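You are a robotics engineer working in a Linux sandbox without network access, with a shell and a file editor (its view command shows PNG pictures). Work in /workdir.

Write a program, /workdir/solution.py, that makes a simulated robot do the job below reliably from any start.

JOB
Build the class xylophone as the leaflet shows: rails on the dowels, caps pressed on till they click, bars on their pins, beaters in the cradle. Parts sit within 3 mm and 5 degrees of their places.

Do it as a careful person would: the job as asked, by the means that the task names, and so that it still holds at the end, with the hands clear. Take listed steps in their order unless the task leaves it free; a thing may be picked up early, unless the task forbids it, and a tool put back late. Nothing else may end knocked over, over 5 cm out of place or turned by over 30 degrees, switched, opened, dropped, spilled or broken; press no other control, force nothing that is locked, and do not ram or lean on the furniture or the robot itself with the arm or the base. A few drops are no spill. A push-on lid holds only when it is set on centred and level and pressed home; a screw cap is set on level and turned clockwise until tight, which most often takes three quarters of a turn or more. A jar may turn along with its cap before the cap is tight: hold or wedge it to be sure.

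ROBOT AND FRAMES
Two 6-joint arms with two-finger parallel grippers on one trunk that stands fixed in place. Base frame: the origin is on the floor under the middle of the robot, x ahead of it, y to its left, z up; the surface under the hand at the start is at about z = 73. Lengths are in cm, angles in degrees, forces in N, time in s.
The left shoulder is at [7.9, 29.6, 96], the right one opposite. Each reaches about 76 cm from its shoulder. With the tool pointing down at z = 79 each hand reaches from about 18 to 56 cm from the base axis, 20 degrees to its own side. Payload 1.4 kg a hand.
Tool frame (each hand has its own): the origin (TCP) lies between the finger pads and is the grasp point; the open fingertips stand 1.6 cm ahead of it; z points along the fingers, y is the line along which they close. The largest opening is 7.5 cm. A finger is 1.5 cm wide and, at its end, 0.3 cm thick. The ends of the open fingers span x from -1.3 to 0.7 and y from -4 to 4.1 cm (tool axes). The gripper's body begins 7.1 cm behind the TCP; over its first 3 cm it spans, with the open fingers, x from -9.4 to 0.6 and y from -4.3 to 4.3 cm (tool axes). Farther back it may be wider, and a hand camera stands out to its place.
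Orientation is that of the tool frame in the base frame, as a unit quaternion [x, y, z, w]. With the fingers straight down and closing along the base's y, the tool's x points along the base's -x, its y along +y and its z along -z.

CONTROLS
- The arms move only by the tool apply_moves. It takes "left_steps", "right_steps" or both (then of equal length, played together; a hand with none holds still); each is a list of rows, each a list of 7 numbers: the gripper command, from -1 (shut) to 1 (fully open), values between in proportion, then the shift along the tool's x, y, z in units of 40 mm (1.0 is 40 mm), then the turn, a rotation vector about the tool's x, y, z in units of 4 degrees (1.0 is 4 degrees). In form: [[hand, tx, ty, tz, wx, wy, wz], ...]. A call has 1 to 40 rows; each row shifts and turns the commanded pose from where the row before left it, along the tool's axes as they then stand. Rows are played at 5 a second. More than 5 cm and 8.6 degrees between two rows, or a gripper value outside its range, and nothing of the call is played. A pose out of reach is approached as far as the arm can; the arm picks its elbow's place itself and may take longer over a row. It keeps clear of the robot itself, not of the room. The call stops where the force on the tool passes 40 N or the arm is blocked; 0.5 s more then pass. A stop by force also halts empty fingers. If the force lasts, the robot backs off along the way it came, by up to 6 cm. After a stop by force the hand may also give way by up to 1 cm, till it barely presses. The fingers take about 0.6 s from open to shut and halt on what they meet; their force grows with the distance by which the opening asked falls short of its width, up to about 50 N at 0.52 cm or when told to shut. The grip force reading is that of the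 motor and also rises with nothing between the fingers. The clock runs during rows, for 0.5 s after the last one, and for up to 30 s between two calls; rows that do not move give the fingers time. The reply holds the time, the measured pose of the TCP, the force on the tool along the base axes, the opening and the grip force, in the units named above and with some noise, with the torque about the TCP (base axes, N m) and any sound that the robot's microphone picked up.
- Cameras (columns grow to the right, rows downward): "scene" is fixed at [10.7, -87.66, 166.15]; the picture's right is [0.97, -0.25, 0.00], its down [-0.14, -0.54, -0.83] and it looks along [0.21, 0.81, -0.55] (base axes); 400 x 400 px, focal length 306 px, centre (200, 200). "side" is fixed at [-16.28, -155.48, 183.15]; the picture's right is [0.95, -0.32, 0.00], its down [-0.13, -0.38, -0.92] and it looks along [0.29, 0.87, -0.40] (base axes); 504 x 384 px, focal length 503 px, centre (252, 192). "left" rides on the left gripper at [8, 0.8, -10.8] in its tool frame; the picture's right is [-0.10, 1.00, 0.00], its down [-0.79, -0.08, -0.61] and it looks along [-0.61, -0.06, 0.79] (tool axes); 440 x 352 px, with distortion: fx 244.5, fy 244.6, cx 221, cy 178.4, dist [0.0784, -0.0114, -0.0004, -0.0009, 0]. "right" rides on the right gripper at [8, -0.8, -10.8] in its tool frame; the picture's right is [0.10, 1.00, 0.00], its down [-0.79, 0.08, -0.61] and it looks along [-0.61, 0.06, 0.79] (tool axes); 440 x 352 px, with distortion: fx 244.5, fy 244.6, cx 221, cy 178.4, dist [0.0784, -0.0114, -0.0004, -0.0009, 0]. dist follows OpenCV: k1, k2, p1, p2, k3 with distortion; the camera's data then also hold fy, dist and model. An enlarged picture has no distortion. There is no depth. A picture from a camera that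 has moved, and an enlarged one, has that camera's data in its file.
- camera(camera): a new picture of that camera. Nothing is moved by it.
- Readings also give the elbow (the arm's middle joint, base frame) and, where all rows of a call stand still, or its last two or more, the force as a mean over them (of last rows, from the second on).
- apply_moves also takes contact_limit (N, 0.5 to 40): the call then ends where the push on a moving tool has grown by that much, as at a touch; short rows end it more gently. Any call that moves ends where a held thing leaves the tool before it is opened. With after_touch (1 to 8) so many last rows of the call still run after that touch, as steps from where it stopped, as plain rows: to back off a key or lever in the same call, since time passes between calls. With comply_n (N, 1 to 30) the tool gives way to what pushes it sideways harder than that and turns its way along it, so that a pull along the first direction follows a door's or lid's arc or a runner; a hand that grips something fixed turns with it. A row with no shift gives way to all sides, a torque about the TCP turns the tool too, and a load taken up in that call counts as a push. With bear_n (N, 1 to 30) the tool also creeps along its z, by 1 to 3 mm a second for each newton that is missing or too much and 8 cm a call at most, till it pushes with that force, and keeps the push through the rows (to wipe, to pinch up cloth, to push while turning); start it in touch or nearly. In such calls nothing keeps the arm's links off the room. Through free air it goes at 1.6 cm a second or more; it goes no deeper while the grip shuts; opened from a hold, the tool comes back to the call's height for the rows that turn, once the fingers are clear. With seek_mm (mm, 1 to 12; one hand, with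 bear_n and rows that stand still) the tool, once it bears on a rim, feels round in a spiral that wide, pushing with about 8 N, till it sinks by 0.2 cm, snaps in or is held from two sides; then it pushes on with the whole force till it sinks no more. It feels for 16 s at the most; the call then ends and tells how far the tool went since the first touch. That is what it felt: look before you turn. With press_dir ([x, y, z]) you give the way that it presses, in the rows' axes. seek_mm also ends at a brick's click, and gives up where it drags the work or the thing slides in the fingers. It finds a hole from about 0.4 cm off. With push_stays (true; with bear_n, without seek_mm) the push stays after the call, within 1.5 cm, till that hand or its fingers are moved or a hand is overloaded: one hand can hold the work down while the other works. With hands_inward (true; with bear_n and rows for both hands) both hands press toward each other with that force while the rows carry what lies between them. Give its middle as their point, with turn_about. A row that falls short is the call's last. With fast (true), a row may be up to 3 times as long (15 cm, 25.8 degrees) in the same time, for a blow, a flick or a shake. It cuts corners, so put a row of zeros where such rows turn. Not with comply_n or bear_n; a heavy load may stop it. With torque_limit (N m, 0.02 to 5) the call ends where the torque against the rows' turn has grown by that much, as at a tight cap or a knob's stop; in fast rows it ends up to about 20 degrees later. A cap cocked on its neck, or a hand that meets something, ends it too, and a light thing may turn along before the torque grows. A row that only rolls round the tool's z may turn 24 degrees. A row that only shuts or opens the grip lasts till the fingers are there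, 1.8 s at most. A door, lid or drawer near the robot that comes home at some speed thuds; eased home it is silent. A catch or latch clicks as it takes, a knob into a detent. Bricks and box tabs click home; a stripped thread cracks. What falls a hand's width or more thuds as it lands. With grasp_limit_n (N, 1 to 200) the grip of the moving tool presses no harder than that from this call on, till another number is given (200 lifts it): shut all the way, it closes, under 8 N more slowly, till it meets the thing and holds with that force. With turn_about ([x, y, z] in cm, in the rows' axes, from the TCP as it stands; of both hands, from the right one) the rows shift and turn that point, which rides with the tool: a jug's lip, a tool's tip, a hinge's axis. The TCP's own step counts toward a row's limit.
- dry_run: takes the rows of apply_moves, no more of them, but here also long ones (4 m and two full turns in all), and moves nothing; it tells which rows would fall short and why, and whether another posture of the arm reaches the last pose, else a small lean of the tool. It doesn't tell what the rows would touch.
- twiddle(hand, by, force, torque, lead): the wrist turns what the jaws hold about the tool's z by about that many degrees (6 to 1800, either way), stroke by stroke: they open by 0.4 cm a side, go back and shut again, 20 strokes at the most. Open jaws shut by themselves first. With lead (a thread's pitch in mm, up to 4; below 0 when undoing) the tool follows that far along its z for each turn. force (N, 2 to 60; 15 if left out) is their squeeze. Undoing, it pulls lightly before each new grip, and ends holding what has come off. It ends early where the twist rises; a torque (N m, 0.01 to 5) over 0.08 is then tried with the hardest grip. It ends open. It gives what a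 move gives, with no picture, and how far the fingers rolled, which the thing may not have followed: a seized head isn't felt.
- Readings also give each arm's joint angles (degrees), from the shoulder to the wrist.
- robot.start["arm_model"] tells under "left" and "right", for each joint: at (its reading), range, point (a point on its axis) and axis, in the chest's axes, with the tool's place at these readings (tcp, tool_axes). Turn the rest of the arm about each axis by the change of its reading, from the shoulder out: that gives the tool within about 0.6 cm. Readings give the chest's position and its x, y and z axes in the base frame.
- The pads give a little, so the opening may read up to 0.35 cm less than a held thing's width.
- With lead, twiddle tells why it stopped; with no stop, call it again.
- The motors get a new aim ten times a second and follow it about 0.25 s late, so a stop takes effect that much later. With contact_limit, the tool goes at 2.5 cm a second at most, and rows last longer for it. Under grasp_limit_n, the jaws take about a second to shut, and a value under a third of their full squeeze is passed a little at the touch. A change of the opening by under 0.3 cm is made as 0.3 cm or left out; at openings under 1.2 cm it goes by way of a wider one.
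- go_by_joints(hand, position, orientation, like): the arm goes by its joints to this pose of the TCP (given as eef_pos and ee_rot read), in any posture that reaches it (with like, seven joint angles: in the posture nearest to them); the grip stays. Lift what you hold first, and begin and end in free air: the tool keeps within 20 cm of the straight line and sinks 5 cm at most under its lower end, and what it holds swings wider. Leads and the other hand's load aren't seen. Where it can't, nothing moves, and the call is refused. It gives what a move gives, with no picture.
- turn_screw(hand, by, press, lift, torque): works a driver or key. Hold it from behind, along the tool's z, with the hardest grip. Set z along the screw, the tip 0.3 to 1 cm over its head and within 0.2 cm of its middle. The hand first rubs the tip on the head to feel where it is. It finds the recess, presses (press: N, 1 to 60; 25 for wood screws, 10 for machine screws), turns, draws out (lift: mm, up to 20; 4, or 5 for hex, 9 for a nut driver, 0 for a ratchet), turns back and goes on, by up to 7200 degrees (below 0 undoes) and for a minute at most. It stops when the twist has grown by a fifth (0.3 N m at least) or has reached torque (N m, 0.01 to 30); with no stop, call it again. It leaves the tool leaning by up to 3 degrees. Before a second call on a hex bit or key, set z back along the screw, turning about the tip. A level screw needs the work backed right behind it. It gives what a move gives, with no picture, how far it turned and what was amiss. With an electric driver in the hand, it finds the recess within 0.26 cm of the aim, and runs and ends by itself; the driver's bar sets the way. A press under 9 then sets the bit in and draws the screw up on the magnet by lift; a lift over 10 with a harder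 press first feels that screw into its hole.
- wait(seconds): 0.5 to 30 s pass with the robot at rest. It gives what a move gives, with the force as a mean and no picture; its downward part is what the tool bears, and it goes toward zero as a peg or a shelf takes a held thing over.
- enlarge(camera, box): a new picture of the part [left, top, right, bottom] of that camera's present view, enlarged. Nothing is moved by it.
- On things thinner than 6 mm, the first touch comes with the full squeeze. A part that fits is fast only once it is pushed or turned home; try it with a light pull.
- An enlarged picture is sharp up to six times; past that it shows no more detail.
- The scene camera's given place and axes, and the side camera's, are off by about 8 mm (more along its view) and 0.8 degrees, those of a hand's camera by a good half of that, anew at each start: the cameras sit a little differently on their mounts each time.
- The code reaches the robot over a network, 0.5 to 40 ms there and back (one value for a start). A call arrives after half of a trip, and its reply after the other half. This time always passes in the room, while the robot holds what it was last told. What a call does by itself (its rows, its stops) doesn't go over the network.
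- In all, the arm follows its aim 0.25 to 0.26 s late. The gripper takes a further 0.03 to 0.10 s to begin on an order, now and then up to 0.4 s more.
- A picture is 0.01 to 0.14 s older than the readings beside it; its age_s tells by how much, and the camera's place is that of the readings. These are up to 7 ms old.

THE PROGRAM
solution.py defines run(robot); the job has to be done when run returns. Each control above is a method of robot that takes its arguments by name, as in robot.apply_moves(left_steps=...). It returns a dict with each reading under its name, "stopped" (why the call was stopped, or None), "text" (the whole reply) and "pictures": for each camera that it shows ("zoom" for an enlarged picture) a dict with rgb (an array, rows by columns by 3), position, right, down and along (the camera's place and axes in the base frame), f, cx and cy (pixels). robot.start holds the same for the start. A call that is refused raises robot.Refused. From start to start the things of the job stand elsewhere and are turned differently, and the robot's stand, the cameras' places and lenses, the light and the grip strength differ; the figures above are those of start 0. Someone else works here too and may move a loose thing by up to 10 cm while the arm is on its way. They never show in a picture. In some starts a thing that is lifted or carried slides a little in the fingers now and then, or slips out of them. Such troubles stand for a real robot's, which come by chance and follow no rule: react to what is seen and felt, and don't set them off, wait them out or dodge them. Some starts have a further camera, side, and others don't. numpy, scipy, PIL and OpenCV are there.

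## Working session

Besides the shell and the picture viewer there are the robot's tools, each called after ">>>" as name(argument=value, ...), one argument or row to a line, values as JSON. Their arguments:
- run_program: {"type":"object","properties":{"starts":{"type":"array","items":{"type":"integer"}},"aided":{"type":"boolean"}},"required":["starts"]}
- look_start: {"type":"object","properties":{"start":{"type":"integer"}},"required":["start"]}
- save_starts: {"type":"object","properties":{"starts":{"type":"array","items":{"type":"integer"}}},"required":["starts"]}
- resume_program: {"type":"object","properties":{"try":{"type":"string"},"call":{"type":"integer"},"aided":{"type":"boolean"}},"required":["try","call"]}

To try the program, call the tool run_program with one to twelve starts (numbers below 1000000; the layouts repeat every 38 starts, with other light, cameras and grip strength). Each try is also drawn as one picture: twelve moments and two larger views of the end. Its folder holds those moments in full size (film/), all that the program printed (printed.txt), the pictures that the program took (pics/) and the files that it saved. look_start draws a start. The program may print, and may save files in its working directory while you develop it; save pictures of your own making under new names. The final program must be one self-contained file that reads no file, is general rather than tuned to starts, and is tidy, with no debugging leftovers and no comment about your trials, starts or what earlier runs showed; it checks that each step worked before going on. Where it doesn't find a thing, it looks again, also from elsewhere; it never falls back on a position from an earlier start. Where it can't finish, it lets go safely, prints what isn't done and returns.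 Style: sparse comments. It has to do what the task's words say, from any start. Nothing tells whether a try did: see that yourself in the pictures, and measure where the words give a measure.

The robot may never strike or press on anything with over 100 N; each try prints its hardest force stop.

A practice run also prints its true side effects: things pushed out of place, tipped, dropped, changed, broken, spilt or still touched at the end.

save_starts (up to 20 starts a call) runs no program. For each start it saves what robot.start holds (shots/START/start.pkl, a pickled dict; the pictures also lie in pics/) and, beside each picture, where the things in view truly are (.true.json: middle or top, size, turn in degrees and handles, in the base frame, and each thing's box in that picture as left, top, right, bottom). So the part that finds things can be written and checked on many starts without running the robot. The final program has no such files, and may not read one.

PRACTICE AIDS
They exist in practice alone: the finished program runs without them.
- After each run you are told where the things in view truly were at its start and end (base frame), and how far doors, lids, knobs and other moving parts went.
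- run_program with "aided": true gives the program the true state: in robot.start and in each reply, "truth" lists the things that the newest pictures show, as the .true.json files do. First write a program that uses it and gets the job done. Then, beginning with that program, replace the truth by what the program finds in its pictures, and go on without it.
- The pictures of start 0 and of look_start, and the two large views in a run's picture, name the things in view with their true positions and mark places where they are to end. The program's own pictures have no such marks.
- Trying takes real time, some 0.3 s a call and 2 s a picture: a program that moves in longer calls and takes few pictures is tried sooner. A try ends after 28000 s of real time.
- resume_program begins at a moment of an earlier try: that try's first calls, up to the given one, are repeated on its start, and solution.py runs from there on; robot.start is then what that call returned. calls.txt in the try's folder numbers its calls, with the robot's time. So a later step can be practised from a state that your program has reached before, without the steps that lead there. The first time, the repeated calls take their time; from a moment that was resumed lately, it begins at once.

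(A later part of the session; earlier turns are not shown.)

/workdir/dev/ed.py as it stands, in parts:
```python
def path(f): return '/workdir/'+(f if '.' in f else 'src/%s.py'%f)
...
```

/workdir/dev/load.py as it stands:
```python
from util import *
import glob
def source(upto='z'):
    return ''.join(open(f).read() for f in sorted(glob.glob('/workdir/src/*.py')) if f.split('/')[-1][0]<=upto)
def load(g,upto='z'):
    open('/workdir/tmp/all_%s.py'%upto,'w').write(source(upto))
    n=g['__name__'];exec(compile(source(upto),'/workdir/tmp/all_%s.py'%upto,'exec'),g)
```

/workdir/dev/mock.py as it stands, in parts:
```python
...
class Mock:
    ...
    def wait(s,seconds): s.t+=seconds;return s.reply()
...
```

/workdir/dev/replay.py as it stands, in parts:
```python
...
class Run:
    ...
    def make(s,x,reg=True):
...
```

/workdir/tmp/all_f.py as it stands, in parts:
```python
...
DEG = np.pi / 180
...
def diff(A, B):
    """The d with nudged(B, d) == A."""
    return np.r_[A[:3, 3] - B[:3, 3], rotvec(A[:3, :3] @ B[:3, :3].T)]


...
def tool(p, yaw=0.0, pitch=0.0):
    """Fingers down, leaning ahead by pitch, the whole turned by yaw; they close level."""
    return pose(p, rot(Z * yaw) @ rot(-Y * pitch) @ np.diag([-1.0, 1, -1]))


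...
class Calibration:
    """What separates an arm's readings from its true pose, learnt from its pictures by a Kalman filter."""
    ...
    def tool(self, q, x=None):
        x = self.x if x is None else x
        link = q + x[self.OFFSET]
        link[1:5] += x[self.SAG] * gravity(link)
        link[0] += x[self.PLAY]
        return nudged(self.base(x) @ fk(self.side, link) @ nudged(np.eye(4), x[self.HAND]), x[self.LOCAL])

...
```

```bash
cd /workdir && cat dev/build.py && cat dev/dbg*.py 2>/dev/null | head -150; awk -F'[][ ]' '$2>=150 && $2<=300' runs/039_start589/log.txt | cut -c1-220 | head -120
```

```text
import sys,glob
src=''.join(open(f).read() for f in sorted(glob.glob('/workdir/src/*.py')))
for t in sys.argv[1:]: src+='\n\n'+open('/workdir/dev/%s.py'%t).read()
compile(src,'solution.py','exec')
open('/workdir/solution.py','w').write(src);print(len(src.splitlines()),'lines')
import pickle,time,traceback,os
np.set_printoptions(precision=2,suppress=True,linewidth=200)
SN=open('snaps.pkl','wb');LOG=open('log.txt','w');STATE=dict(t=0,n=0,calls=0,truth={},last=[]);SAVE=[]
def log(*a):
    print('[%d %.0f]'%(STATE['calls'],STATE['t']),*a,file=LOG,flush=True)
class Spy:
    def __init__(s,r): s.r=r;s.start=r.start;s.Refused=r.Refused;s.take(r.start)
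    def take(s,r):
        STATE['t']=r.get('time',STATE['t'])
        if r.get('truth'): STATE['last']=r['truth']
        odd={k:v for k,v in r.items() if not k.startswith(('left_','right_','chest','time','text','pictures','truth','arm_model')) and 'times; it has' not in k and 'joints allow' not in k and 'head pan' not in k and not(k=='stopped' and v is None)}
        odd.pop('stops so far',0)
        if odd: log('   REPLY',odd)
    def __getattr__(s,n):
        f=getattr(s.r,n)
        def g(**k):
            STATE['calls']+=1;r=f(**k);s.take(r);return r
        return g
def d6(d): return '%s %s'%(d[:3],d[3:]/DEG)
def overlay(pic,C,group,others,im=None,col=(0,255,0)):
    im=np.ascontiguousarray(pic.rgb[:,:,::-1]).copy() if im is None else im
    V=inv(C);P,n,st=outline(pic,[(a,V@T) for a,T in group],[(a,V@T) for a,T in others],5)
    for (u,v),k in zip(pic.project(P),st.any(1)): cv2.circle(im,(int(u*8+.5),int(v*8+.5)),4,col if k else (255,255,0),-1,cv2.LINE_AA,3)
    return im
def tr(part,T):
    """truth minus estimate of the part's middle"""
    lo=np.min([s.low for s in part.shape],0);hi=np.max([s.high for s in part.shape],0);c=apply(T,(lo+hi)/2)
    ts=[t for t in STATE['last'] if part.kind in t['name'].split()]
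    if not ts: return ''
    t=min(ts,key=lambda t:np.linalg.norm(np.array(t['centre'])-c))
    return 'truth-est %s yaw %.0f/%.1f tilt %s'%(np.array(t['centre'])-c,t['yaw'],yaw_of(T)/DEG,t['tilt'])
def wrapm(cls,name):
    def deco(f):
        old=getattr(cls,name)
        setattr(cls,name,lambda s,*a,**k:f(old,s,*a,**k))
    return deco
_Match=Match
class Match(_Match):
    def __init__(s,*a):
        _Match.__init__(s,*a);STATE['match']=s
@wrapm(Eyes,'find_arm')
def _(old,s,arm,pics):
    snap=pickle.dumps(dict(truth=STATE['last'],call=STATE['calls'],side=arm.side,cal=(arm.cal.x,arm.cal.P),q=arm.q,eye=arm.eye,gap=arm.gap,grip=arm.grip,holds=s.kit.parts.index(arm.holds) if arm.holds else None,kit=s.kit.T,parts=[(p.T,p.fitted) for p in s.kit.parts],pics=[(p.f,p.centre,p.read[:3,3]) for p in pics]));SN.write(snap);SN.flush()
    T=arm.T;ok=old(s,arm,pics);m=STATE['match']
    log('  reg',arm.hand[0],'OK' if ok else 'FAIL','%.2f/%d'%(m.share,m.count),d6(diff(arm.T,T)),'sd',np.sqrt(np.diag(arm.cal.doubt(arm.q)))[:3]);STATE['pics']=pics
    if not ok: shot(s,arm,pics,None,None,'regfail')
    return ok
def shot(s,arm,pics,part,T,tag):
    ims=[]
    for p in pics:
        im=overlay(p,arm.T@arm.eye,s.kit.landmarks(),s.hand(arm,arm.T)+s.kit.others(arm.holds))
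        if part: im=overlay(p,arm.T@arm.eye,[(part.shape,T)],s.kit.landmarks()+s.kit.others(part,arm.holds)+s.hand(arm,arm.T,False),im,(255,0,255))
        ims.append(im)
    im=np.hstack(ims);n='%04d_%s'%(STATE['calls'],tag);cv2.putText(im,n,(4,345),0,.5,(0,255,255),1);cv2.imwrite('v'+n+'.jpg',im)
@wrapm(Eyes,'see_lying')
def _(old,s,arm,part,*a,**k):
    T=part.T;STATE['shares']=[];ok=old(s,arm,part,*a,**k);F=T if part.T is None else part.T
    log('  see lying',part.kind,'%d'%ok,STATE['shares'][:1],STATE.pop('det',''),d6(diff(F,T)),'box',apply(inv(s.kit.T),F[:3,3]),'tilt %.1f'%(np.arccos(min(1,F[2,2]))/DEG),tr(part,F));shot(s,arm,STATE['pics'],part,F,'lying_'+part.kind)
    return ok
@wrapm(Eyes,'see_held')
def _(old,s,arm,tg):
    G=arm.grip;part=arm.holds;STATE['shares']=[];ok=old(s,arm,tg);F=arm.T@inv(arm.grip)
    log('  see held',part.kind,'%d'%ok,STATE['shares'],d6(diff(F,arm.T@inv(G))),'box',apply(inv(s.kit.T),F[:3,3]),'tilt %.1f'%(np.arccos(min(1,F[2,2]))/DEG));shot(s,arm,STATE['pics'],part,F,'held_'+part.kind)
    return ok
STATE['shares']=[]
@wrapm(Eyes,'match')
def _(old,s,*a):
    r=old(s,*a);STATE['shares'].append(round(float(r[1]),2));return r
@wrapm(Eyes,'detect')
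def _(old,s,arm,pics,part):
    T,sure=old(s,arm,pics,part)
    if sure>.55:
        log('  detect',part.kind,'%.2f'%sure,'box',apply(inv(s.kit.T),T[:3,3]),'up',T[2,:3],tr(part,T))
        if STATE.get('looks',0)>=6: shot(s,arm,pics[:1],part,T,'det_'+part.kind)
    return T,sure
@wrapm(Arm,'note')
def _(old,s,r):
    old(s,r);s.force=np.array(r.get(s.hand+'_mean force',r[s.hand+'_ft_force']))
@wrapm(Arm,'step')
def _(old,s,goal,*a):
    q=s.q;old(s,goal,*a);log('     step z %.2f'%s.T[2,3],d6(diff(s.T,goal)),'F',s.force.round(0),'| aim',(s.aim-q)/DEG,'went',(s.q-q)/DEG)
@wrapm(Arm,'bear')
def _(old,s,f,*a):
    old(s,f,*a);log('     bear',f,s.T[:3,3],'F',s.force,'gap',s.gap,'CLICK' if s.clicked else '')
@wrapm(Arm,'fingers')
def _(old,s,o):
    old(s,o);log('  fingers %.2f -> %.2f'%(o,s.gap))
@wrapm(Job,'choose')
def _(old,s,*a):
    t0=time.process_time();part,m=old(s,*a)
    T=part.T@m.grip.pose;log('PICK',part.kind,m.arm.hand,'at',part.T[:3,3],'up',part.T[2,:3],'pitch %.0f yaw %.0f cost %.1f open %.1f+%.1f'%(np.arcsin(-T[2,0])/DEG,np.arctan2(-T[0,1],T[1,1])/DEG,m.cost,m.grip.width,m.grip.spares.sum()),'to',m.target[:3,3],'up',m.target[2,:3],'cpu %.0f'%(time.process_time()-t0));return part,m
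@wrapm(Job,'put_on')
def _(old,s,arm,T):
    log('PUT',arm.holds.kind,apply(inv(s.kit.T),T[:3,3]));return old(s,arm,T)
@wrapm(Job,'set_down')
def _(old,s,arm,T):
    log('SET',arm.holds.kind,apply(inv(s.kit.T),T[:3,3]));STATE['notes'].append('set%d'%(np.arccos(min(1,T[2,2]))/DEG+.5));return old(s,arm,T)
STATE['notes']=[]
def _ti(s,*a):
    Exception.__init__(s,*a);log('TROUBLE',*a);STATE['notes'].append('[%d %s]'%(STATE['calls'],str(a[0]).replace('the ','')[:46]))
Trouble.__init__=_ti
@wrapm(Job,'look_at')
def _(old,s,p,*a,**k):
    log('LOOK',apply(inv(s.kit.T),p),*a);old(s,p,*a,**k);STATE['looks']=STATE.get('looks',0)+1;log('   missing',[q.kind for q in s.kit.parts if q.T is None])
@wrapm(Part,'lose')
def _(old,s,*a):
    log('LOSE',s.kind);STATE['notes'].append('lose '+s.kind);old(s,*a)
@wrapm(Eyes,'find_camera')
def _(old,s,arm):
    r=old(s,arm);log('eye',arm.hand,'%.2f'%r[0],d6(diff(r[1],arm.mount)));return r
@wrapm(Job,'fit')
def _(old,s,kind,place):
    STATE['notes'].append(kind[:3]+'@%d'%STATE['calls']);return old(s,kind,place)
@wrapm(Job,'stays')
def _(old,s,part):
    log('STAYS?',part.kind);r=old(s,part)
    if not r: STATE['notes'].append('OFF '+part.kind)
    return r
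@wrapm(Job,'build')
def _(old,s):
    try: old(s)
    except Trouble: raise
    except Exception: print('CRASH',traceback.format_exc(-1)[-330:]);log(traceback.format_exc());raise
_run=run
def run(robot):
    t0=time.time()
    try: _run(Spy(robot))
    except Exception: print('CRASH',traceback.format_exc(-1)[-330:]);log(traceback.format_exc())
    finally: print(' '.join(STATE['notes']),'| looks',STATE.get('looks'),'real %.0f'%(time.time()-t0))
JL=open('joints.txt','w')
@wrapm(Arm,'note')
def _(old,s,r):
    q=s.q;old(s,r);h=s.hand+'_'
    if q is not None: JL.write(' '.join('%.5f'%v for v in np.r_[STATE['calls'],s.side,r['time'],s.holds is not None,q,s.aim,s.q,r[h+'ft_force'],r[h+'moment'],r[h+'joint angles'],r[h+'eef_pos'],r[h+'ee_rot']])+'\n');JL.flush()
[150 192]   fingers 3.06 -> 3.03
[155 198]   reg l OK 0.74/241 [-0.98  0.22  0.37] [ 0.26 -0.36  0.17] sd [0.05 0.02 0.04]
[155 198]   see lying cap 1 [0.91]  [-0.19  0.25  0.02] [ 0.06  0.   -0.  ] box [-6.42 35.41  0.04] tilt 0.1 
[157 202]      step z 77.31 [-0.03  0.08 -0.1 ] [-0.08  0.49  0.07] F [-2.  1.  4.] | aim [ 0.09  1.54 -0.33 -1.26  0.59 -0.51] went [-0.13  1.03 -0.05 -0.85  0.07 -0.18]
[158 202]      step z 76.94 [-0.08  0.04  0.03] [-0.21  0.77  0.05] F [-2. -0.  2.] | aim [ 0.09  1.39 -0.33 -1.2   0.62 -0.1 ] went [-0.06  0.65 -0.07 -0.33  0.13 -0.09]
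[159 203]      step z 76.58 [-0.05  0.04  0.04] [-0.26  0.72  0.07] F [-3.  0.  3.] | aim [ 0.09  1.5  -0.33 -1.52  0.17 -0.1 ] went [ 0.05  0.74  0.02 -0.82  0.01 -0.04]
[160 204]      step z 76.14 [-0.02  0.04  0.01] [-0.27  0.69  0.07] F [1. 0. 0.] | aim [ 0.09  1.59 -0.33 -1.59  0.17 -0.1 ] went [-0.02  0.87 -0.01 -0.89  0.   -0.01]
[164 206]   reg l OK 0.65/120 [ 0.02  0.08 -0.01] [0.05 0.02 0.05] sd [0.05 0.02 0.02]
[164 206]   see lying cap 1 [0.89]  [-0.02  0.02 -0.02] [ 0.02  0.01 -0.  ] box [-6.44 35.43  0.02] tilt 0.1 
[165 207]   fingers 0.00 -> 1.50
[166 209] PUT cap [ 9.23 15.7   5.15]
[171 217]   reg l OK 0.76/395 [-0.76  0.05  0.17] [ 0.06 -0.8   0.35] sd [0.05 0.03 0.04]
[171 217]   see held cap 1 [1.0] [ 0.02 -0.   -0.01] [0.07 0.08 0.  ] box [ 8.68 15.33  8.89] tilt 1.2
[172 218]      step z 83.54 [-0.26  0.26 -1.04] [ 0.44  1.28 -0.17] F [-10.   4.  -1.] | aim [ 1.19  4.15 -6.67  3.59  0.82  0.68] went [ 0.91  4.14 -6.17  4.35  0.42  0.5 ]
[173 219]      step z 83.88 [ 0.31 -0.15  0.64] [-0.7   0.2  -0.34] F [-3.  1.  2.] | aim [ 0.08  1.78 -2.3   0.03  0.78 -0.7 ] went [-0.11  0.79 -1.62 -0.71  0.57 -0.34]
[174 220]      step z 82.60 [-0.18  0.07 -0.6 ] [-0.03  2.01 -0.2 ] F [ 0. -1.  0.] | aim [ 0.08  1.16 -0.3   0.98 -0.52 -0.51] went [ 0.05  0.88  0.2   0.83 -0.07 -0.1 ]
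[177 221]   reg l OK 0.77/559 [-1.08  0.45 -0.05] [0.21 0.34 0.12] sd [0.02 0.02 0.02]
[177 221]   see held cap 1 [1.0] [ 0.01 -0.01 -0.01] [ 0.09  0.14 -0.  ] box [ 7.93 16.18  6.41] tilt 2.4
[177 221] TROUBLE the cap has slid in the fingers
[178 222]   fingers 0.00 -> 1.50
[178 222] SET cap [-8. 21.  0.]
[183 231]   reg l OK 0.79/601 [ 0.4  -0.19  0.14] [0.   0.11 0.05] sd [0.03 0.02 0.02]
[183 231]   see held cap 1 [0.71, 0.71, 0.67] [ 0. -0.  0.] [-0.02 -0.03  0.  ] box [-7.13 20.55  3.97] tilt 1.1
[185 234]      step z 76.88 [ 0.01  0.02 -0.04] [-0.4   0.25 -0.13] F [-2. -0.  1.] | aim [ 0.08  1.36  0.   -1.25  1.04  0.37] went [ 0.04  0.87 -0.04 -0.64  0.82  0.16]
[186 235]      step z 76.49 [ 0.14 -0.05  0.04] [-0.75  0.02  0.16] F [-3.  1.  3.] | aim [ 0.08  1.34  0.   -1.34  0.09 -0.48] went [-0.02  0.87 -0.   -1.26 -0.04 -0.38]
[187 236]      step z 76.28 [ 0.32 -0.09  0.26] [-0.86 -0.48  0.17] F [ 0. -0.  2.] | aim [ 0.08  1.28  0.   -0.89  0.09  0.47] went [-0.04  0.57  0.02 -1.09 -0.08  0.06]
[188 236]      step z 76.16 [ 0.12 -0.04  0.14] [-0.89 -0.4   0.05] F [ 3. -2.  0.] | aim [ 0.08  0.17  0.81 -0.3   0.46  0.41] went [-0.01 -0.03  0.49 -0.39  0.13  0.05]
[189 237]   fingers 2.00 -> 2.01
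[190 240] PICK cap left at [33.93 24.86 74.19] up [ 0. -0.  1.] pitch 42 yaw -51 cost 5.7 open 1.6+1.5 to [59.23  8.7  79.35] up [0. 0. 1.] cpu 14
[192 258]   fingers 3.06 -> 3.09
[196 259]   reg l OK 0.76/160 [-0.03  0.16 -0.15] [ 0.45  0.44 -0.03] sd [0.03 0.03 0.06]
[196 259]   see lying cap 1 [1.0]  [-0.08  0.19  0.12] [ 0.02  0.01 -0.  ] box [-16.14  32.05   0.11] tilt 0.1 
[198 262]      step z 77.61 [-0.   -0.02 -0.04] [0.38 0.   0.02] F [-0.  2. -1.] | aim [-0.09  1.32  0.   -1.11 -0.66  0.47] went [-0.03  0.82 -0.   -0.53 -0.3   0.22]
[199 263]      step z 77.34 [ 0.16 -0.05  0.08] [ 0.36 -0.22  0.03] F [-1.  0.  2.] | aim [-0.09  1.37  0.   -1.34 -0.12  0.03] went [-0.04  0.83 -0.11 -0.96 -0.03 -0.05]
[200 263]      step z 76.99 [ 0.02 -0.02  0.04] [ 0.55  0.03 -0.26] F [-1.  0.  3.] | aim [-0.09  1.03  0.   -0.23 -0.12  0.36] went [ 0.14  0.65  0.04 -0.22  0.01  0.4 ]
[201 264]      step z 76.59 [-0.06 -0.03 -0.  ] [0.47 0.54 0.04] F [-3.  1.  2.] | aim [-0.09  1.39  0.   -1.35 -0.12 -0.64] went [-0.18  0.9  -0.07 -0.51 -0.08 -0.4 ]
[202 265]      step z 76.37 [ 0.2  -0.08  0.17] [ 0.35 -0.2  -0.04] F [0. 1. 1.] | aim [-0.09  1.42  0.   -1.65 -0.12  0.25] went [ 0.1   0.83  0.06 -1.61  0.09  0.04]
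[203 266]      step z 76.02 [ 0.06  0.02 -0.18] [0.65 0.33 0.07] F [-2. -0.  2.] | aim [-0.09  1.07  0.   -0.23 -0.51 -0.  ] went [-0.02  0.62 -0.09  0.06 -0.28  0.05]
[206 267]   reg l OK 0.76/132 [-0.11 -0.05  0.03] [ 0.02  0.17 -0.03] sd [0.03 0.05 0.04]
[206 267]   see lying cap 1 [1.0]  [-0.08  0.04  0.03] [ 0.06  0.01 -0.  ] box [-16.22  32.09   0.14] tilt 0.1 
[207 268]   fingers 0.00 -> 1.50
[208 270] PUT cap [ 9.23 15.7   5.15]
[213 279]   reg l OK 0.78/325 [-0.68  0.16  0.06] [-0.11 -0.91  0.02] sd [0.05 0.03 0.03]
[213 279]   see held cap 1 [1.0] [0.02 0.   0.05] [-0.06 -0.06 -0.  ] box [ 8.81 15.56  8.85] tilt 1.9
[214 280]      step z 82.75 [-0.34  0.17 -1.52] [1.39 1.61 0.09] F [-9.  4. -2.] | aim [-0.09  4.62 -8.16  4.82 -1.18  0.34] went [-0.04  5.9  -9.08  6.66 -0.82  0.17]
[219 283]   reg l OK 0.83/494 [-1.02  0.42 -0.12] [-0.02  0.34 -0.21] sd [0.03 0.02 0.02]
[219 283]   see held cap 1 [0.65, 0.86, 0.68] [ 0.01 -0.    0.  ] [0.02 0.1  0.  ] box [ 8.28 16.1   6.78] tilt 1.6
[219 283] TROUBLE the cap has slid in the fingers
[220 285]   fingers 0.00 -> 1.50
[220 285] SET cap [-8. 24.  0.]
[225 293]   reg l OK 0.79/261 [ 0.19 -0.22 -0.05] [-0.18  0.18  0.48] sd [0.03 0.03 0.03]
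[225 293]   see held cap 1 [0.7, 0.75, 0.74] [ 0.  0. -0.] [-0.04  0.15  0.  ] box [-7.54 23.64  3.92] tilt 1.7
[227 296]      step z 77.31 [ 0.17 -0.01  0.34] [-0.27  0.03  0.09] F [ 0. -1.  2.] | aim [ 0.08  0.94  0.04 -0.28  0.52  0.  ] went [-0.12  0.07  0.05 -0.05 -0.03 -0.07]
[228 297]      step z 77.20 [ 0.13 -0.11  0.28] [-0.53  0.27 -0.14] F [ 2. -1.  1.] | aim [ 0.08  0.84  0.04 -0.28  0.55  0.  ] went [ 0.12  0.13 -0.05  0.    0.42  0.01]
[229 298]      step z 76.98 [ 0.08 -0.01  0.14] [-0.19  0.46 -0.05] F [ 1. -0.  0.] | aim [ 0.08  0.82  0.04 -0.28 -0.51  0.  ] went [ 0.    0.34 -0.06  0.02 -0.22  0.05]
[230 298]      step z 76.66 [-0.03  0.03  0.08] [-0.15  0.76  0.05] F [-4.  2.  2.] | aim [ 0.08  0.99  0.04 -0.9  -0.1  -0.42] went [-0.    0.46 -0.01 -0.08  0.04 -0.15]
[231 299]      step z 76.41 [0.04 0.01 0.2 ] [-0.18  0.61  0.06] F [-1. -0.  1.] | aim [ 0.08  1.13  0.04 -1.32 -0.1  -0.14] went [-0.04  0.47  0.   -0.63 -0.05  0.01]
[232 300]      step z 76.29 [ 0.06 -0.02  0.21] [-0.25  0.56  0.04] F [-1.  1.  2.] | aim [ 0.08  0.89  0.04 -0.95 -0.1  -0.14] went [-0.    0.22 -0.   -0.29  0.05 -0.  ]
[233 301]      step z 75.82 [0.   0.04 0.07] [-0.13  0.8   0.06] F [-1. -1.  2.] | aim [ 0.08  1.22  0.04 -1.17 -0.1  -0.14] went [ 0.06  0.75 -0.04 -0.43  0.   -0.01]
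[234 302]   fingers 2.00 -> 1.97
[235 304] PICK cap left at [42.  14.  74.2] up [0. 0. 1.] pitch 42 yaw -105 cost 5.7 open 1.6+1.5 to [59.23  8.7  79.35] up [0. 0. 1.] cpu 14
[237 326]   fingers 3.06 -> 3.09
[241 328]   reg l OK 0.71/338 [-0.08  0.08  0.07] [ 0.   -0.2  -0.36] sd [0.03 0.03 0.03]
[241 328]   see lying cap 1 [0.86]  [0.32 0.04 0.09] [0.03 0.03 0.  ] box [-7.68 21.04  0.09] tilt 0.0 
[243 331]      step z 77.90 [ 0.1  -0.09 -0.16] [ 0.32 -0.45 -0.13] F [-2.  1.  0.] | aim [-0.09  1.2  -0.22 -0.28 -0.65 -0.64] went [-0.    0.69 -0.08  0.05 -0.17 -0.02]
[244 332]      step z 77.85 [ 0.12 -0.09  0.39] [ 0.31 -0.53 -0.13] F [-2. -1.  1.] | aim [-0.09  0.8  -0.22 -0.28 -0.57 -0.55] went [ 0.01  0.01  0.08 -0.17 -0.01  0.  ]
[245 332]      step z 77.32 [ 0.04 -0.07  0.08] [ 0.38 -0.17 -0.13] F [-8.  2.  2.] | aim [-0.09  1.33 -0.22 -0.85 -0.62 -0.65] went [ 0.05  0.75 -0.12 -0.25  0.02  0.01]
[246 333]      step z 76.92 [-0.04 -0.05 -0.02] [0.51 0.33 0.16] F [-4.  2.  0.] | aim [-0.09  1.02 -0.22 -0.82 -0.7  -0.71] went [ 0.05  0.54 -0.07 -0.21 -0.   -0.39]
[247 334]      step z 76.60 [ 0.09 -0.03  0.05] [ 0.59 -0.08 -0.02] F [-6.  1.  0.] | aim [-0.09  0.96 -0.22 -0.98 -0.76  0.42] went [-0.04  0.38 -0.01 -0.59 -0.18  0.23]
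[248 334]      step z 76.41 [ 0.22 -0.08  0.24] [ 0.54 -0.39  0.02] F [-2.  1.  2.] | aim [-0.09  1.09 -0.22 -0.74 -0.27 -0.05] went [-0.1   0.22  0.02 -0.61 -0.02 -0.08]
[249 335]      step z 76.00 [ 0.13 -0.06 -0.17] [ 0.59 -0.08  0.04] F [-4.  0.  2.] | aim [-0.09  1.28 -0.22 -0.19 -0.27 -0.05] went [ 0.01  0.54 -0.02 -0.22  0.02 -0.02]
[252 336]   reg l OK 0.79/202 [-0.08 -0.09 -0.  ] [-0.11 -0.01 -0.11] sd [0.03 0.05 0.02]
[252 336]   see lying cap 1 [0.8]  [-0.    0.04 -0.05] [ 0.02 -0.01 -0.  ] box [-7.68 21.08  0.04] tilt 0.1 
[253 338]   fingers 0.00 -> 1.46
[254 339] PUT cap [ 9.23 15.7   5.15]
[259 348]   reg l OK 0.79/374 [-0.63  0.25 -0.03] [-0.11 -0.62 -0.46] sd [0.05 0.03 0.03]
[259 348]   see held cap 1 [0.94] [ 0.02 -0.   -0.02] [0.06 0.43 0.  ] box [ 8.57 15.68  8.14] tilt 0.1
[260 349]      step z 82.92 [-0.25  0.15 -0.78] [0.97 0.55 0.42] F [-12.   6.   0.] | aim [-0.09  2.8  -3.23 -0.19 -1.52 -0.59] went [-0.03  2.97 -3.49  1.34 -1.1  -0.24]
[264 351]   reg l OK 0.81/423 [-0.29  0.09 -0.02] [ 0.06  0.04 -0.08] sd [0.04 0.02 0.02]
[264 351]   see held cap 1 [0.73, 0.75, 0.75] [0.01 0.   0.  ] [0.02 0.01 0.  ] box [ 9.21 15.72  7.57] tilt 0.9
[265 353]      step z 83.12 [-0.07 -0.03 -0.08] [ 0.55 -0.25  0.04] F [-12.   5.   1.] | aim [-0.09  1.25 -0.91 -0.19  0.43  0.37] went [ 0.12  1.02 -1.28  0.71  0.24  0.11]
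[266 353]      step z 82.95 [-0.03  0.04  0.18] [ 0.66 -0.51  0.26] F [-4.  1.  0.] | aim [-0.09  0.98 -0.14 -0.78 -0.65 -0.03] went [-0.05 -0.37  1.26 -1.1  -0.3  -0.01]
[267 354]      step z 82.68 [-0.01  0.02  0.15] [ 0.68 -0.47  0.2 ] F [-13.   7.   0.] | aim [-0.09  1.04 -0.14 -0.79  0.52  0.3 ] went [-0.1   0.31 -0.04 -0.24  0.04  0.04]
[268 355]      step z 82.94 [ 0.15 -0.17  0.74] [ 0.02 -1.19 -0.01] F [ 3. -2.  1.] | aim [-0.09  1.1  -0.14 -0.76  0.48 -0.03] went [ 0.06 -0.74  1.37 -1.58  0.38 -0.05]
[269 356]      step z 82.61 [ 0.09 -0.08  0.08] [ 0.26 -1.07  0.05] F [ 3. -1.  2.] | aim [-0.09  1.25 -0.14 -0.19 -0.76  0.29] went [ 0.01 -0.07  0.8  -0.54 -0.17  0.09]
[270 356]      step z 82.17 [-0.03 -0.02  0.01] [ 0.41 -0.64  0.14] F [-4.  3.  1.] | aim [-0.09  1.04 -0.14 -0.19 -0.22 -0.03] went [-0.06  0.34  0.09  0.04 -0.04 -0.1 ]
[271 357]      step z 82.02 [-0.03 -0.02  0.31] [ 0.47 -0.52  0.11] F [-5.  3.  1.] | aim [-0.09  1.33 -0.93 -0.19 -0.22  0.3 ] went [-0.03  0.28 -0.29  0.13  0.02  0.03]
[272 358]      step z 82.03 [-0.03 -0.02  0.32] [ 0.46 -0.53  0.11] F [-5.  1.  2.] | aim [-0.09  1.12 -0.8  -0.19 -0.22  0.28] went [-0.01 -0.01 -0.    0.   -0.   -0.  ]
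[273 358]      step z 82.03 [-0.03 -0.03  0.32] [ 0.46 -0.53  0.11] F [-5.  2.  1.] | aim [-0.09  1.12 -0.8  -0.19 -0.22  0.28] went [-0.    0.03 -0.06  0.03 -0.    0.  ]
[274 360]      bear [-0. -0. -3.] [58.3   8.94 81.98] F [-2.24  1.23  1.95] gap 1.46 
[275 362]      bear [-0. -0. -6.] [58.11  9.05 81.84] F [-3.98  1.96  5.21] gap 1.46 
[277 364]      step z 83.57 [-0.06 -0.11  0.76] [ 0.22 -0.61 -0.07] F [-6.  2.  0.] | aim [ 0.08  2.44 -2.69 -0.02  0.47  0.32] went [-0.03  0.82 -1.68 -0.02  0.46  0.02]
[278 365]      step z 83.06 [-0.04 -0.02  0.07] [ 0.48 -0.47  0.17] F [-10.   4.  -0.] | aim [ 0.08  1.6  -1.1  -0.02 -0.86  0.  ] went [-0.07  0.59 -0.13 -0.22 -0.3  -0.06]
[279 365]      step z 82.89 [ 0.05 -0.06  0.08] [ 0.52 -0.51  0.09] F [-6.  2. -0.] | aim [ 0.08  1.25 -0.98 -0.02 -0.27  0.39] went [-0.01  0.58 -0.77  0.16  0.01  0.1 ]
[283 367]   reg l OK 0.80/407 [-0.16  0.07  0.03] [-0.05 -0.1  -0.05] sd [0.04 0.02 0.02]
[283 367]   see held cap 1 [0.76, 0.71, 0.74] [ 0.02 -0.01 -0.01] [0.08 0.13 0.  ] box [ 9.25 15.66  6.93] tilt 0.8
[284 368]      step z 82.95 [ 0.05 -0.06  0.42] [ 0.48 -0.63  0.02] F [-0.  0.  1.] | aim [ 0.08  1.31 -0.81 -0.02 -0.27  0.02] went [-0.    0.23 -0.47  0.2  -0.01  0.02]
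[285 369]      step z 82.07 [-0.23  0.07 -0.48] [0.97 0.48 0.01] F [-9.  4.  0.] | aim [ 0.08  1.1  -0.22 -0.02 -0.27  0.02] went [ 0.01  1.04 -0.69  0.87  0.    0.01]
[286 370]      step z 82.27 [ 0.06 -0.04  0.55] [ 0.67 -0.29  0.05] F [-5.  2.  1.] | aim [ 0.08  1.79 -1.83 -0.02 -0.27  0.02] went [-0.01  0.04 -0.12 -0.76 -0.06 -0.  ]
[287 371]      step z 82.18 [ 0.05 -0.04  0.46] [ 0.7  -0.18  0.06] F [ 1. -1.  1.] | aim [ 0.08  1.38 -0.77 -0.02 -0.27  0.02] went [-0.01  0.23 -0.33  0.21  0.01 -0.02]
[288 372]      step z 82.18 [ 0.05 -0.04  0.46] [ 0.7  -0.18  0.06] F [ 0. -0.  2.] | aim [ 0.08  1.27 -0.73 -0.02 -0.27  0.02] went [0. 0. 0. 0. 0. 0.]
[289 372]      step z 82.17 [ 0.04 -0.04  0.45] [ 0.7  -0.17  0.06] F [ 1. -0.  1.] | aim [ 0.08  1.27 -0.73 -0.02 -0.27  0.02] went [ 0.    0.01  0.   -0.01  0.   -0.  ]
[290 374]      bear [-0. -0. -3.] [58.49  8.89 81.94] F [-4.63  2.29  2.1 ] gap 1.46 
[291 375]    REPLY {'heard': 'snap'}
[291 375]      bear [-0. -0. -6.] [58.37  8.94 81.13] F [ 0.76 -0.55  4.91] gap 1.46 CLICK
[292 376]      step z 79.51 [-0.84  0.34 -1.66] [2.07 3.17 0.05] F [10. -5. -1.] | aim [ 0.08  1.13 -1.32 -0.02 -0.27  0.02] went [ 0.12  2.64 -2.93  2.98  0.09 -0.07]
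[296 378]   reg l OK 0.71/418 [-0.3   0.06 -0.09] [-0.21 -0.55 -0.04] sd [0.02 0.02 0.02]
[296 378]   see held cap 1 [0.52, 0.8, 0.64] [-0.08  0.01 -0.21] [-0.78 -1.17 -0.02] box [ 9.23 15.58  4.93] tilt 2.0
[296 378] TROUBLE the cap has slid in the fingers
[297 380]   fingers 0.00 -> 1.46
[297 380] SET cap [-8. 21.  0.]
```

```bash
cd /workdir && cp solution.py tmp/dbg_039.py && cat > solution.py <<'E'
def run(robot):
    robot.wait(seconds=0.5)
E
ls runs/039_start589 | grep -v '^v0' | head -20; head -c 1500 runs/039_start589/printed.txt; grep -n "PICK\|TROUBLE\|PUT" runs/039_start589/log.txt | head -30 | cut -c1-200
```

```text
calls.txt
film
film.png
joints.txt
log.txt
pics
printed.txt
snaps.pkl
solution.py
v1002_regfail.jpg
v1004_det_cap.jpg
v1010_regfail.jpg
v1015_regfail.jpg
v1023_regfail.jpg
v1027_det_cap.jpg
v1031_regfail.jpg
v1039_regfail.jpg
v1044_regfail.jpg
v1050_regfail.jpg
v1051_det_cap.jpg
Not finished: the cap doesn't get to its place. Still to be fitted: cap, cap, cap, cap, red bar, orange bar, yellow bar, green bar, teal bar, blue bar, purple bar, pink bar, beater, beater.
rai@57 rai@100 cap@148 [177 cap has slid in fingers] set0 [219 cap has slid in fingers] set0 [296 cap has slid in fingers] set0 lose cap [315 cap isn't where it was] lose orange lose green lose pink lose blue lose cap [343 cap isn't where it was] lose cap [387 cap isn't where it was] [423 cap has moved] lose cap [436 cap has moved] lose red lose yellow lose purple lose teal lose cap lose beater lose beater lose cap [612 cap has moved] [652 stopped in row 5 (right hand): arm was blocked] [653 stopped in row 8 (right hand): arm was blocked] [654 stopped in row 8 (right hand): arm was blocked] [655 stopped in row 7 (right hand): force on tool p] [658 cap isn't seated] lose cap [668 cap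 isn't where it was] lose cap lose teal [838 stopped in row 5 (left hand): arm was blocked ] [839 stopped in row 8 (left hand): arm was blocked ] [840 stopped in row 8 (left hand): arm was blocked ] [841 stopped in row 8 (left hand): arm was blocked ] [842 stopped in row 7 (left hand): arm was blocked ] [843 stopped in row 9 (left hand): arm was blocked ] [846 cap isn't seated] [856 cap has moved] lose cap [867 cap isn't where it was] lose cap lose cap lose cap lose cap lose cap lose cap lose cap lose cap [1325 cap isn't where it was] lose cap lose cap lose cap lose cap lose cap set90 lose cap [1809 cap doesn't 43:[57 84] PICK rail right at [31.4  -7.   74.21] up [ 0. -0.  1.] pitch 30 yaw -0 cost 2.2 open 3.6+1.0 to [58.25 -7.   78.2 ] up [0. 0. 1.] cpu 0
54:[73 100] PUT rail [8.25 0.   4.  ]
75:[100 126] PICK rail right at [35.42 -6.99 74.2 ] up [ 0. -0.  1.] pitch 15 yaw -0 cost 0.5 open 3.6+1.0 to [50.23 -7.   78.2 ] up [0. 0. 1.] cpu 0
88:[117 146] PUT rail [0.23 0.   4.  ]
112:[148 173] PICK cap left at [43.76 28.17 74.23] up [ 0. -0.  1.] pitch 42 yaw -14 cost 5.7 open 1.6+1.5 to [59.23  8.7  79.35] up [0. 0. 1.] cpu 13
123:[166 209] PUT cap [ 9.23 15.7   5.15]
131:[177 221] TROUBLE the cap has slid in the fingers
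141:[190 240] PICK cap left at [33.93 24.86 74.19] up [ 0. -0.  1.] pitch 42 yaw -51 cost 5.7 open 1.6+1.5 to [59.23  8.7  79.35] up [0. 0. 1.] cpu 14
154:[208 270] PUT cap [ 9.23 15.7   5.15]
160:[219 283] TROUBLE the cap has slid in the fingers
173:[235 304] PICK cap left at [42.  14.  74.2] up [0. 0. 1.] pitch 42 yaw -105 cost 5.7 open 1.6+1.5 to [59.23  8.7  79.35] up [0. 0. 1.] cpu 14
187:[254 339] PUT cap [ 9.23 15.7   5.15]
221:[296 378] TROUBLE the cap has slid in the fingers
229:[307 397] PICK cap left at [42.  17.  74.2] up [0. 0. 1.] pitch 48 yaw -60 cost 7.1 open 1.6+1.5 to [59.23  8.7  79.35] up [0. 0. 1.] cpu 14
234:[315 415] TROUBLE the cap isn't where it was
256:[333 442] PICK cap left at [42.  14.  74.2] up [0. 0. 1.] pitch 48 yaw -105 cost 7.1 open 1.6+1.5 to [59.23  8.7  79.35] up [0. 0. 1.] cpu 28
261:[343 472] TROUBLE the cap isn't where it was
285:[380 521] PICK cap left at [25.69 16.22 73.79] up [1. 0. 0.] pitch 30 yaw -39 cost 7.2 open 1.6+1.5 to [33.04 11.02 74.46] up [0.34 0.   0.94] cpu 30
290:[387 546] TROUBLE the cap isn't where it was
312:[416 582] PICK cap right at [ 40.53 -42.6   74.22] up [ 0. -0.  1.] pitch 47 yaw -13 cost 7.3 open 1.6+1.5 to [59.23  8.7  79.35] up [0. 0. 1.] cpu 24
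317:[423 607] TROUBLE the cap has moved
319:[425 612] PICK cap right at [ 37.35 -41.69  75.23] up [-1.  0. -0.] pitch 5 yaw 83 cost 5.8 open 1.6+1.5 to [ 38.74 -40.45  74.96] up [-1.  0.  0.] cpu 19
324:[436 639] TROUBLE the cap has moved
440:[604 878] PICK cap right at [ 37.81 -41.94  75.22] up [-1. -0. -0.] pitch 35 yaw -15 cost 7.1 open 1.6+1.5 to [ 38.98 -40.04  74.45] up [-0.34  0.    0.94] cpu 93
445:[612 920] TROUBLE the cap has moved
447:[614 924] PICK cap right at [ 37.16 -41.69  74.23] up [0. 0. 1.] pitch 47 yaw 16 cost 7.3 open 1.6+1.5 to [59.23  8.7  79.35] up [0. 0. 1.] cpu 26
457:[629 964] PUT cap [ 9.23 15.7   5.15]
476:[652 989] TROUBLE stopped in row 5 (right hand): the arm was blocked (hand on something outside); the commanded pose is now the measured one
478:[653 991] TROUBLE stopped in row 8 (right hand): the arm was blocked (hand on something outside); the commanded pose is now the measured one
480:[654 994] TROUBLE stopped in row 8 (right hand): the arm was blocked (hand on something outside); the commanded pose is now the measured one
```

>>> resume_program(
  try="039_start589",
  call=225,
)

```text
start 589: the program ran to its end; ended at 294 s after 1 calls; force stops 0; side effects: xylo cap1 is still touched; picture: runs/040_start589/film.png
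truly, at the start (base frame, cm): pinned felt rail middle [35.3, -11.0, 75.7], turned -90.0 degrees; pinned felt rail middle [39.3, -11.0, 75.7], turned -90.0 degrees; red note bar middle [56.7, -36.6, 74.7], turned -90.0 degrees; orange note bar middle [56.7, 19.5, 74.7], turned -90.0 degrees; yellow note bar middle [56.7, -46.4, 74.7], turned -90.0 degrees; green note bar middle [56.7, 9.7, 74.7], turned -90.0 degrees; teal note bar middle [56.7, -31.7, 74.7], turned -90.0 degrees; blue note bar middle [56.7, 24.4, 74.7], turned -90.0 degrees; purple note bar middle [56.7, -41.5, 74.7], turned -90.0 degrees; pink note bar middle [56.7, 14.6, 74.7], turned -90.0 degrees; xylophone beater middle [54.9, 29.2, 76.1], turned 91.0 degrees; xylophone beater middle [54.8, -51.2, 76.1], turned 91.0 degrees; black dowel cap middle [47.7, 24.2, 75.0], turned 164.0 degrees; black dowel cap middle [37.8, 20.9, 75.0], turned -88.0 degrees; black dowel cap middle [44.4, -46.6, 75.0], turned 142.0 degrees; black dowel cap middle [67.9, -42.2, 73.8], turned 140.0 degrees
truly, at the end (base frame, cm): pinned felt rail middle [62.2, -11.0, 79.7], turned -94.0 degrees; pinned felt rail middle [54.1, -11.0, 79.7], turned -87.0 degrees; red note bar middle [56.7, -36.6, 74.7], turned -90.0 degrees; orange note bar middle [56.7, 19.5, 74.7], turned -90.0 degrees; yellow note bar middle [56.7, -46.4, 74.7], turned -90.0 degrees; green note bar middle [56.7, 9.7, 74.7], turned -90.0 degrees; teal note bar middle [56.7, -31.7, 74.7], turned -90.0 degrees; blue note bar middle [56.7, 24.4, 74.7], turned -90.0 degrees; purple note bar middle [56.7, -41.5, 74.7], turned -90.0 degrees; pink note bar middle [56.7, 14.6, 74.7], turned -90.0 degrees; xylophone beater middle [54.9, 29.2, 76.1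], turned 91.0 degrees; xylophone beater middle [54.8, -51.2, 76.1], turned 91.0 degrees; black dowel cap middle [46.2, 9.9, 75.0], turned 148.0 degrees; black dowel cap middle [46.5, 12.7, 78.9], turned -22.0 degrees; black dowel cap middle [44.4, -46.6, 75.0], turned 142.0 degrees; black dowel cap middle [67.9, -42.2, 73.8], turned 140.0 degrees
```

```bash
cd /workdir && python3 dev/build.py && cat dev/replay.py && ls dev | tr '\n' ' '
```

```text
1899 lines
"""rebuilds the state at each look of a run"""
import os;os.environ['OMP_NUM_THREADS']='1'
import sys,glob,json,pickle,time
sys.path.insert(0,'/workdir/dev')
from load import *
load(globals(),'z')
from PIL import Image
np.set_printoptions(precision=2,suppress=True,linewidth=200)
class Run:
    def __init__(s,name):
        s.d=d=glob.glob('/workdir/runs/%s*/'%name)[0];s.snaps=[];f=open(d+'snaps.pkl','rb')
        while True:
            try: s.snaps.append(pickle.load(f))
            except Exception: break
        calls=[int(l.split()[0]) for l in open(d+'calls.txt') if 'enlarge' in l]
        s.files=dict(zip(calls,sorted(glob.glob(d+'pics/*_zoom.png'),key=lambda f:int(os.path.basename(f).split('_')[0]))))
    def pic(s,c):
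        f=s.files[c];j=json.load(open(f[:-3]+'json'));j['rgb']=np.array(Image.open(f).convert('RGB'));return Picture(j)
    def at(s,call,reg=True):
        return s.make([x for x in s.snaps if x['call']<=call][-1],reg)
    def make(s,x,reg=True):
        kit=Kit();kit.T=x['kit']
        for p,(T,fit) in zip(kit.parts,x['parts']): p.T,p.fitted=T,fit
        a=Arm.__new__(Arm);a.side=x['side'];a.hand='left' if a.side>0 else 'right';a.cal=Calibration(a.side);a.cal.x,a.cal.P=(v.copy() for v in x['cal'])
        a.q,a.eye,a.gap,a.grip=x['q'],x['eye'],x['gap'],x['grip'];a.opening=a.gap;a.holds=None if x['holds'] is None else kit.parts[x['holds']]
        n=len(x['pics']);pics=[s.pic(c) for c in range(x['call']-n+1,x['call']+1)]
        for p,(f,c,_) in zip(pics,x['pics']): p.f,p.centre=f,c
        def photo(point=None,zoom=1.):
            w=pics[0]
            if point is None: return w
            uv=w.project(apply(inv(a.T@a.eye),point));c=x['call']+1
            while c in s.files:
                z=s.pic(c);c+=1
                if abs(z.f/w.f-zoom)<.3 and np.abs(z.project(apply(inv(a.T@a.eye),point))-z.size/2).max()<100: return z
            half=w.size/2/zoom;m=np.clip(uv+.5,half,w.size-half);o=m-half
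            rgb=cv2.warpAffine(w.rgb,np.array([[zoom,0,(.5-o[0])*zoom-.5],[0,zoom,(.5-o[1])*zoom-.5]]),tuple(map(int,w.size)),flags=cv2.INTER_CUBIC)
            cx,cy=(w.centre+.5-o)*zoom
            return Picture(dict(rgb=rgb,f=w.f*zoom,cx=cx,cy=cy,position=w.read[:3,3],right=w.read[:3,0],down=w.read[:3,1],along=w.read[:3,2]))
        a.photo=photo;e=Eyes(kit)
        if reg: e.find_arm(a,pics)
        return e,a,pics
def overlay(pic,C,group,others,im=None,col=(0,255,0)):
    im=np.ascontiguousarray(pic.rgb[:,:,::-1]).copy() if im is None else im
    V=inv(C);P,n,st=outline(pic,[(a,V@T) for a,T in group],[(a,V@T) for a,T in others],5)
    for (u,v),k in zip(pic.project(P),st.any(1)): cv2.circle(im,(int(u*8+.5),int(v*8+.5)),4,col if k else (255,255,0),-1,cv2.LINE_AA,3)
    return im
def sheet(ims,cols,out='/workdir/tmp/a.png',scale=1):
    ims=list(ims);ims+=[ims[0]*0]*(-len(ims)%cols);im=np.vstack([np.hstack(ims[i:i+cols]) for i in range(0,len(ims),cols)]);cv2.imwrite(out,cv2.resize(im,None,fx=scale,fy=scale,interpolation=cv2.INTER_AREA))
base0.py base1.py boot.py build.py dbg.py drop.py drop0.py drops.py e.py ed.py fake.py geom.py kin.py lg.sh load.py mock.py mont.py pic.py plot.py rep.py replay.py sv.py t1.py t10.py t11.py t12.py t13.py t14.py t15.py t16.py t17.py t18.py t19.py t2.py t20.py t21.py t22.py t23.py t24.py t25.py t26.py t27.py t28.py t29.py t3.py t30.py t31.py t32.py t33.py t34.py t4.py t40.py t41.py t42.py t43.py t44.py t45.py t46.py t47.py t48.py t49.py t5.py t50.py t51.py t52.py t53.py t54.py t55.py t56.py t6.py t60.py t61.py t62.py t63.py t7.py t8.py t9.py truth.py util.py views.py x1.py x2.py x3.py x4.py x5.py x6.py x7.py x8.py 
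```

```bash
cd /workdir && cat > dev/t64.py <<'E'
import sys;sys.path.insert(0,'/workdir/dev')
from replay import *
from scipy.optimize import least_squares
name,side,upto=sys.argv[1],int(sys.argv[2]),int(sys.argv[3])
r=Run(name);data=[]
old=Calibration.learn
for x in r.snaps:
    if x['side']!=side or x['call']>upto: continue
    got=[]
    Calibration.learn=lambda s,q,T,info:(got.append((q.copy(),T,info,s.x.copy())),old(s,q,T,info))
    e,a,p=r.make(x)
    if got: data.append((x['call'],)+got[0]+(a.cal.x.copy(),))
pickle.dump(data,open('/workdir/tmp/regs.pkl','wb'))
c=Calibration(side)
for call,q,T,info,x0,x1 in data:
    print(call,'q',(q/DEG).round(0),'inn',diff(T,c.tool(q,x0))*(1,1,1,57,57,57),'off',x1[:6]/DEG,'base',x1[10:13],x1[13:16]/DEG)
E
python3 dev/t64.py 039_start589 1 300 | cut -c1-230
```

```text
13 q [-39.  15.  -1.  72.  -3. -39.] inn [-4.54  2.11  0.62 -3.73 -5.12 -1.3 ] off [-0.87 -1.9  -0.59 -2.44 -0.2   0.07] base [-4.89  2.93 -0.49] [-0.57 -0.92 -0.38]
18 q [-46.  35. -19.  76.  -2. -32.] inn [-0.08  0.2  -0.48  0.16  0.26  0.22] off [-0.79 -0.9  -1.55 -3.02  0.59 -0.03] base [-5.22  3.91 -0.26] [ 0.23 -1.22 -0.34]
24 q [-16.  18.   6.  72.  -0. -17.] inn [-0.2   0.39 -0.1   0.81 -0.17 -0.1 ] off [-0.46 -0.42 -1.46 -4.73 -0.1   0.61] base [-6.34  4.2  -0.36] [ 0.57 -0.16 -0.13]
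30 q [ -5.  44. -34.  72.  -1.  -7.] inn [-0.17  0.26 -0.25 -0.15 -0.28 -0.09] off [-0.19  0.15 -2.27 -4.42  0.08  0.98] base [-6.57  4.18 -0.4 ] [ 0.4  -0.15 -0.05]
155 q [-6. 26. 36. -7.  6.  5.] inn [-1.    0.22  0.38  0.29 -0.39  0.21] off [-0.02 -0.68  0.   -7.1   0.43  1.13] base [-6.6   4.24  0.28] [ 0.55 -0.09  0.02]
164 q [ -5.  36.  34. -16.   7.   5.] inn [ 0.03  0.08 -0.02  0.06  0.02  0.03] off [ 0.01 -0.68 -0.02 -7.05  0.44  1.14] base [-6.61  4.24  0.24] [ 0.59 -0.07  0.01]
171 q [-22.  68. -54.  39.   7.   4.] inn [-0.76  0.05  0.17  0.06 -0.85  0.35] off [ 0.02 -0.65 -0.05 -7.06  0.42  1.14] base [-6.71  4.25  0.25] [ 0.58 -0.08  0.03]
177 q [-21.  74. -61.  43.   8.   4.] inn [-1.08  0.45 -0.05  0.21  0.34  0.12] off [ 0.01 -0.64 -0.04 -7.01  0.42  1.14] base [-6.89  4.31  0.25] [ 0.58 -0.09  0.06]
183 q [-24.  34.  23.  -3.   6.   3.] inn [ 0.4  -0.19  0.14  0.01  0.12  0.05] off [ 0.07 -0.67 -0.23 -6.93  0.47  1.13] base [-6.58  4.13  0.34] [ 0.63 -0.01  0.05]
196 q [-4. 17. 48. -1. 30. 36.] inn [-0.03  0.16 -0.13  0.49  0.5  -0.02] off [-0.13 -0.59 -0.06 -6.9  -0.19  0.85] base [-6.63  4.22  0.23] [ 0.63  0.11 -0.08]
206 q [ -5.  27.  50. -13.  30.  37.] inn [-0.15 -0.07  0.09  0.09  0.32  0.06] off [-0.1  -0.57  0.32 -7.   -0.17  0.89] base [-6.66  4.17  0.31] [ 0.66  0.16 -0.11]
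213 q [-24.  67. -51.  37.  -5.  -8.] inn [-0.68  0.16  0.06 -0.11 -0.95  0.03] off [-0.1  -0.54  0.27 -7.   -0.18  0.89] base [-6.73  4.19  0.31] [ 0.66  0.16 -0.1 ]
219 q [-24.  74. -61.  43.  -6.  -8.] inn [-1.02  0.42 -0.12 -0.02  0.34 -0.22] off [-0.12 -0.52  0.28 -6.97 -0.15  0.9 ] base [-6.89  4.27  0.32] [ 0.66  0.15 -0.09]
225 q [-29.  35.  19.  10. -27. -37.] inn [ 0.19 -0.23 -0.06 -0.19  0.18  0.53] off [ 0.02 -0.35  0.21 -6.99  0.06  0.9 ] base [-6.67  3.97  0.32] [0.62 0.13 0.24]
241 q [-14.  53. -18.  63.  43.  90.] inn [-0.07  0.09  0.09  0.03 -0.21 -0.43] off [-0.1  -0.41  0.05 -6.87 -0.03  0.95] base [-6.66  4.1   0.32] [0.49 0.09 0.24]
252 q [-15.  59. -19.  57.  43.  90.] inn [-0.1  -0.13 -0.01 -0.15 -0.02 -0.07] off [-0.15 -0.3  -0.01 -6.92 -0.06  0.99] base [-6.7   4.12  0.37] [0.44 0.15 0.26]
259 q [-24.  68. -53.  38.  -5.  -8.] inn [-0.63  0.25 -0.03 -0.11 -0.64 -0.47] off [-0.15 -0.27 -0.05 -6.91 -0.05  1.01] base [-6.77  4.15  0.36] [0.44 0.14 0.26]
264 q [-24.  71. -56.  38.  -6.  -8.] inn [-0.34  0.11 -0.01  0.04 -0.04 -0.09] off [-0.2   0.14 -0.67 -6.74  0.05  1.21] base [-7.49  4.48  0.33] [0.51 0.1  0.28]
283 q [-24.  72. -57.  38.  -6.  -8.] inn [-0.18  0.08  0.04 -0.05 -0.19 -0.01] off [-0.22  0.21 -0.78 -6.76  0.08  1.24] base [-7.69  4.58  0.31] [0.52 0.09 0.28]
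296 q [-24.  77. -62.  39.  -6.  -8.] inn [-0.32  0.07 -0.11 -0.28 -0.67 -0.05] off [-0.03  0.81 -1.43 -6.94  0.11  1.28] base [-8.21  4.58  0.32] [0.61 0.13 0.11]
```

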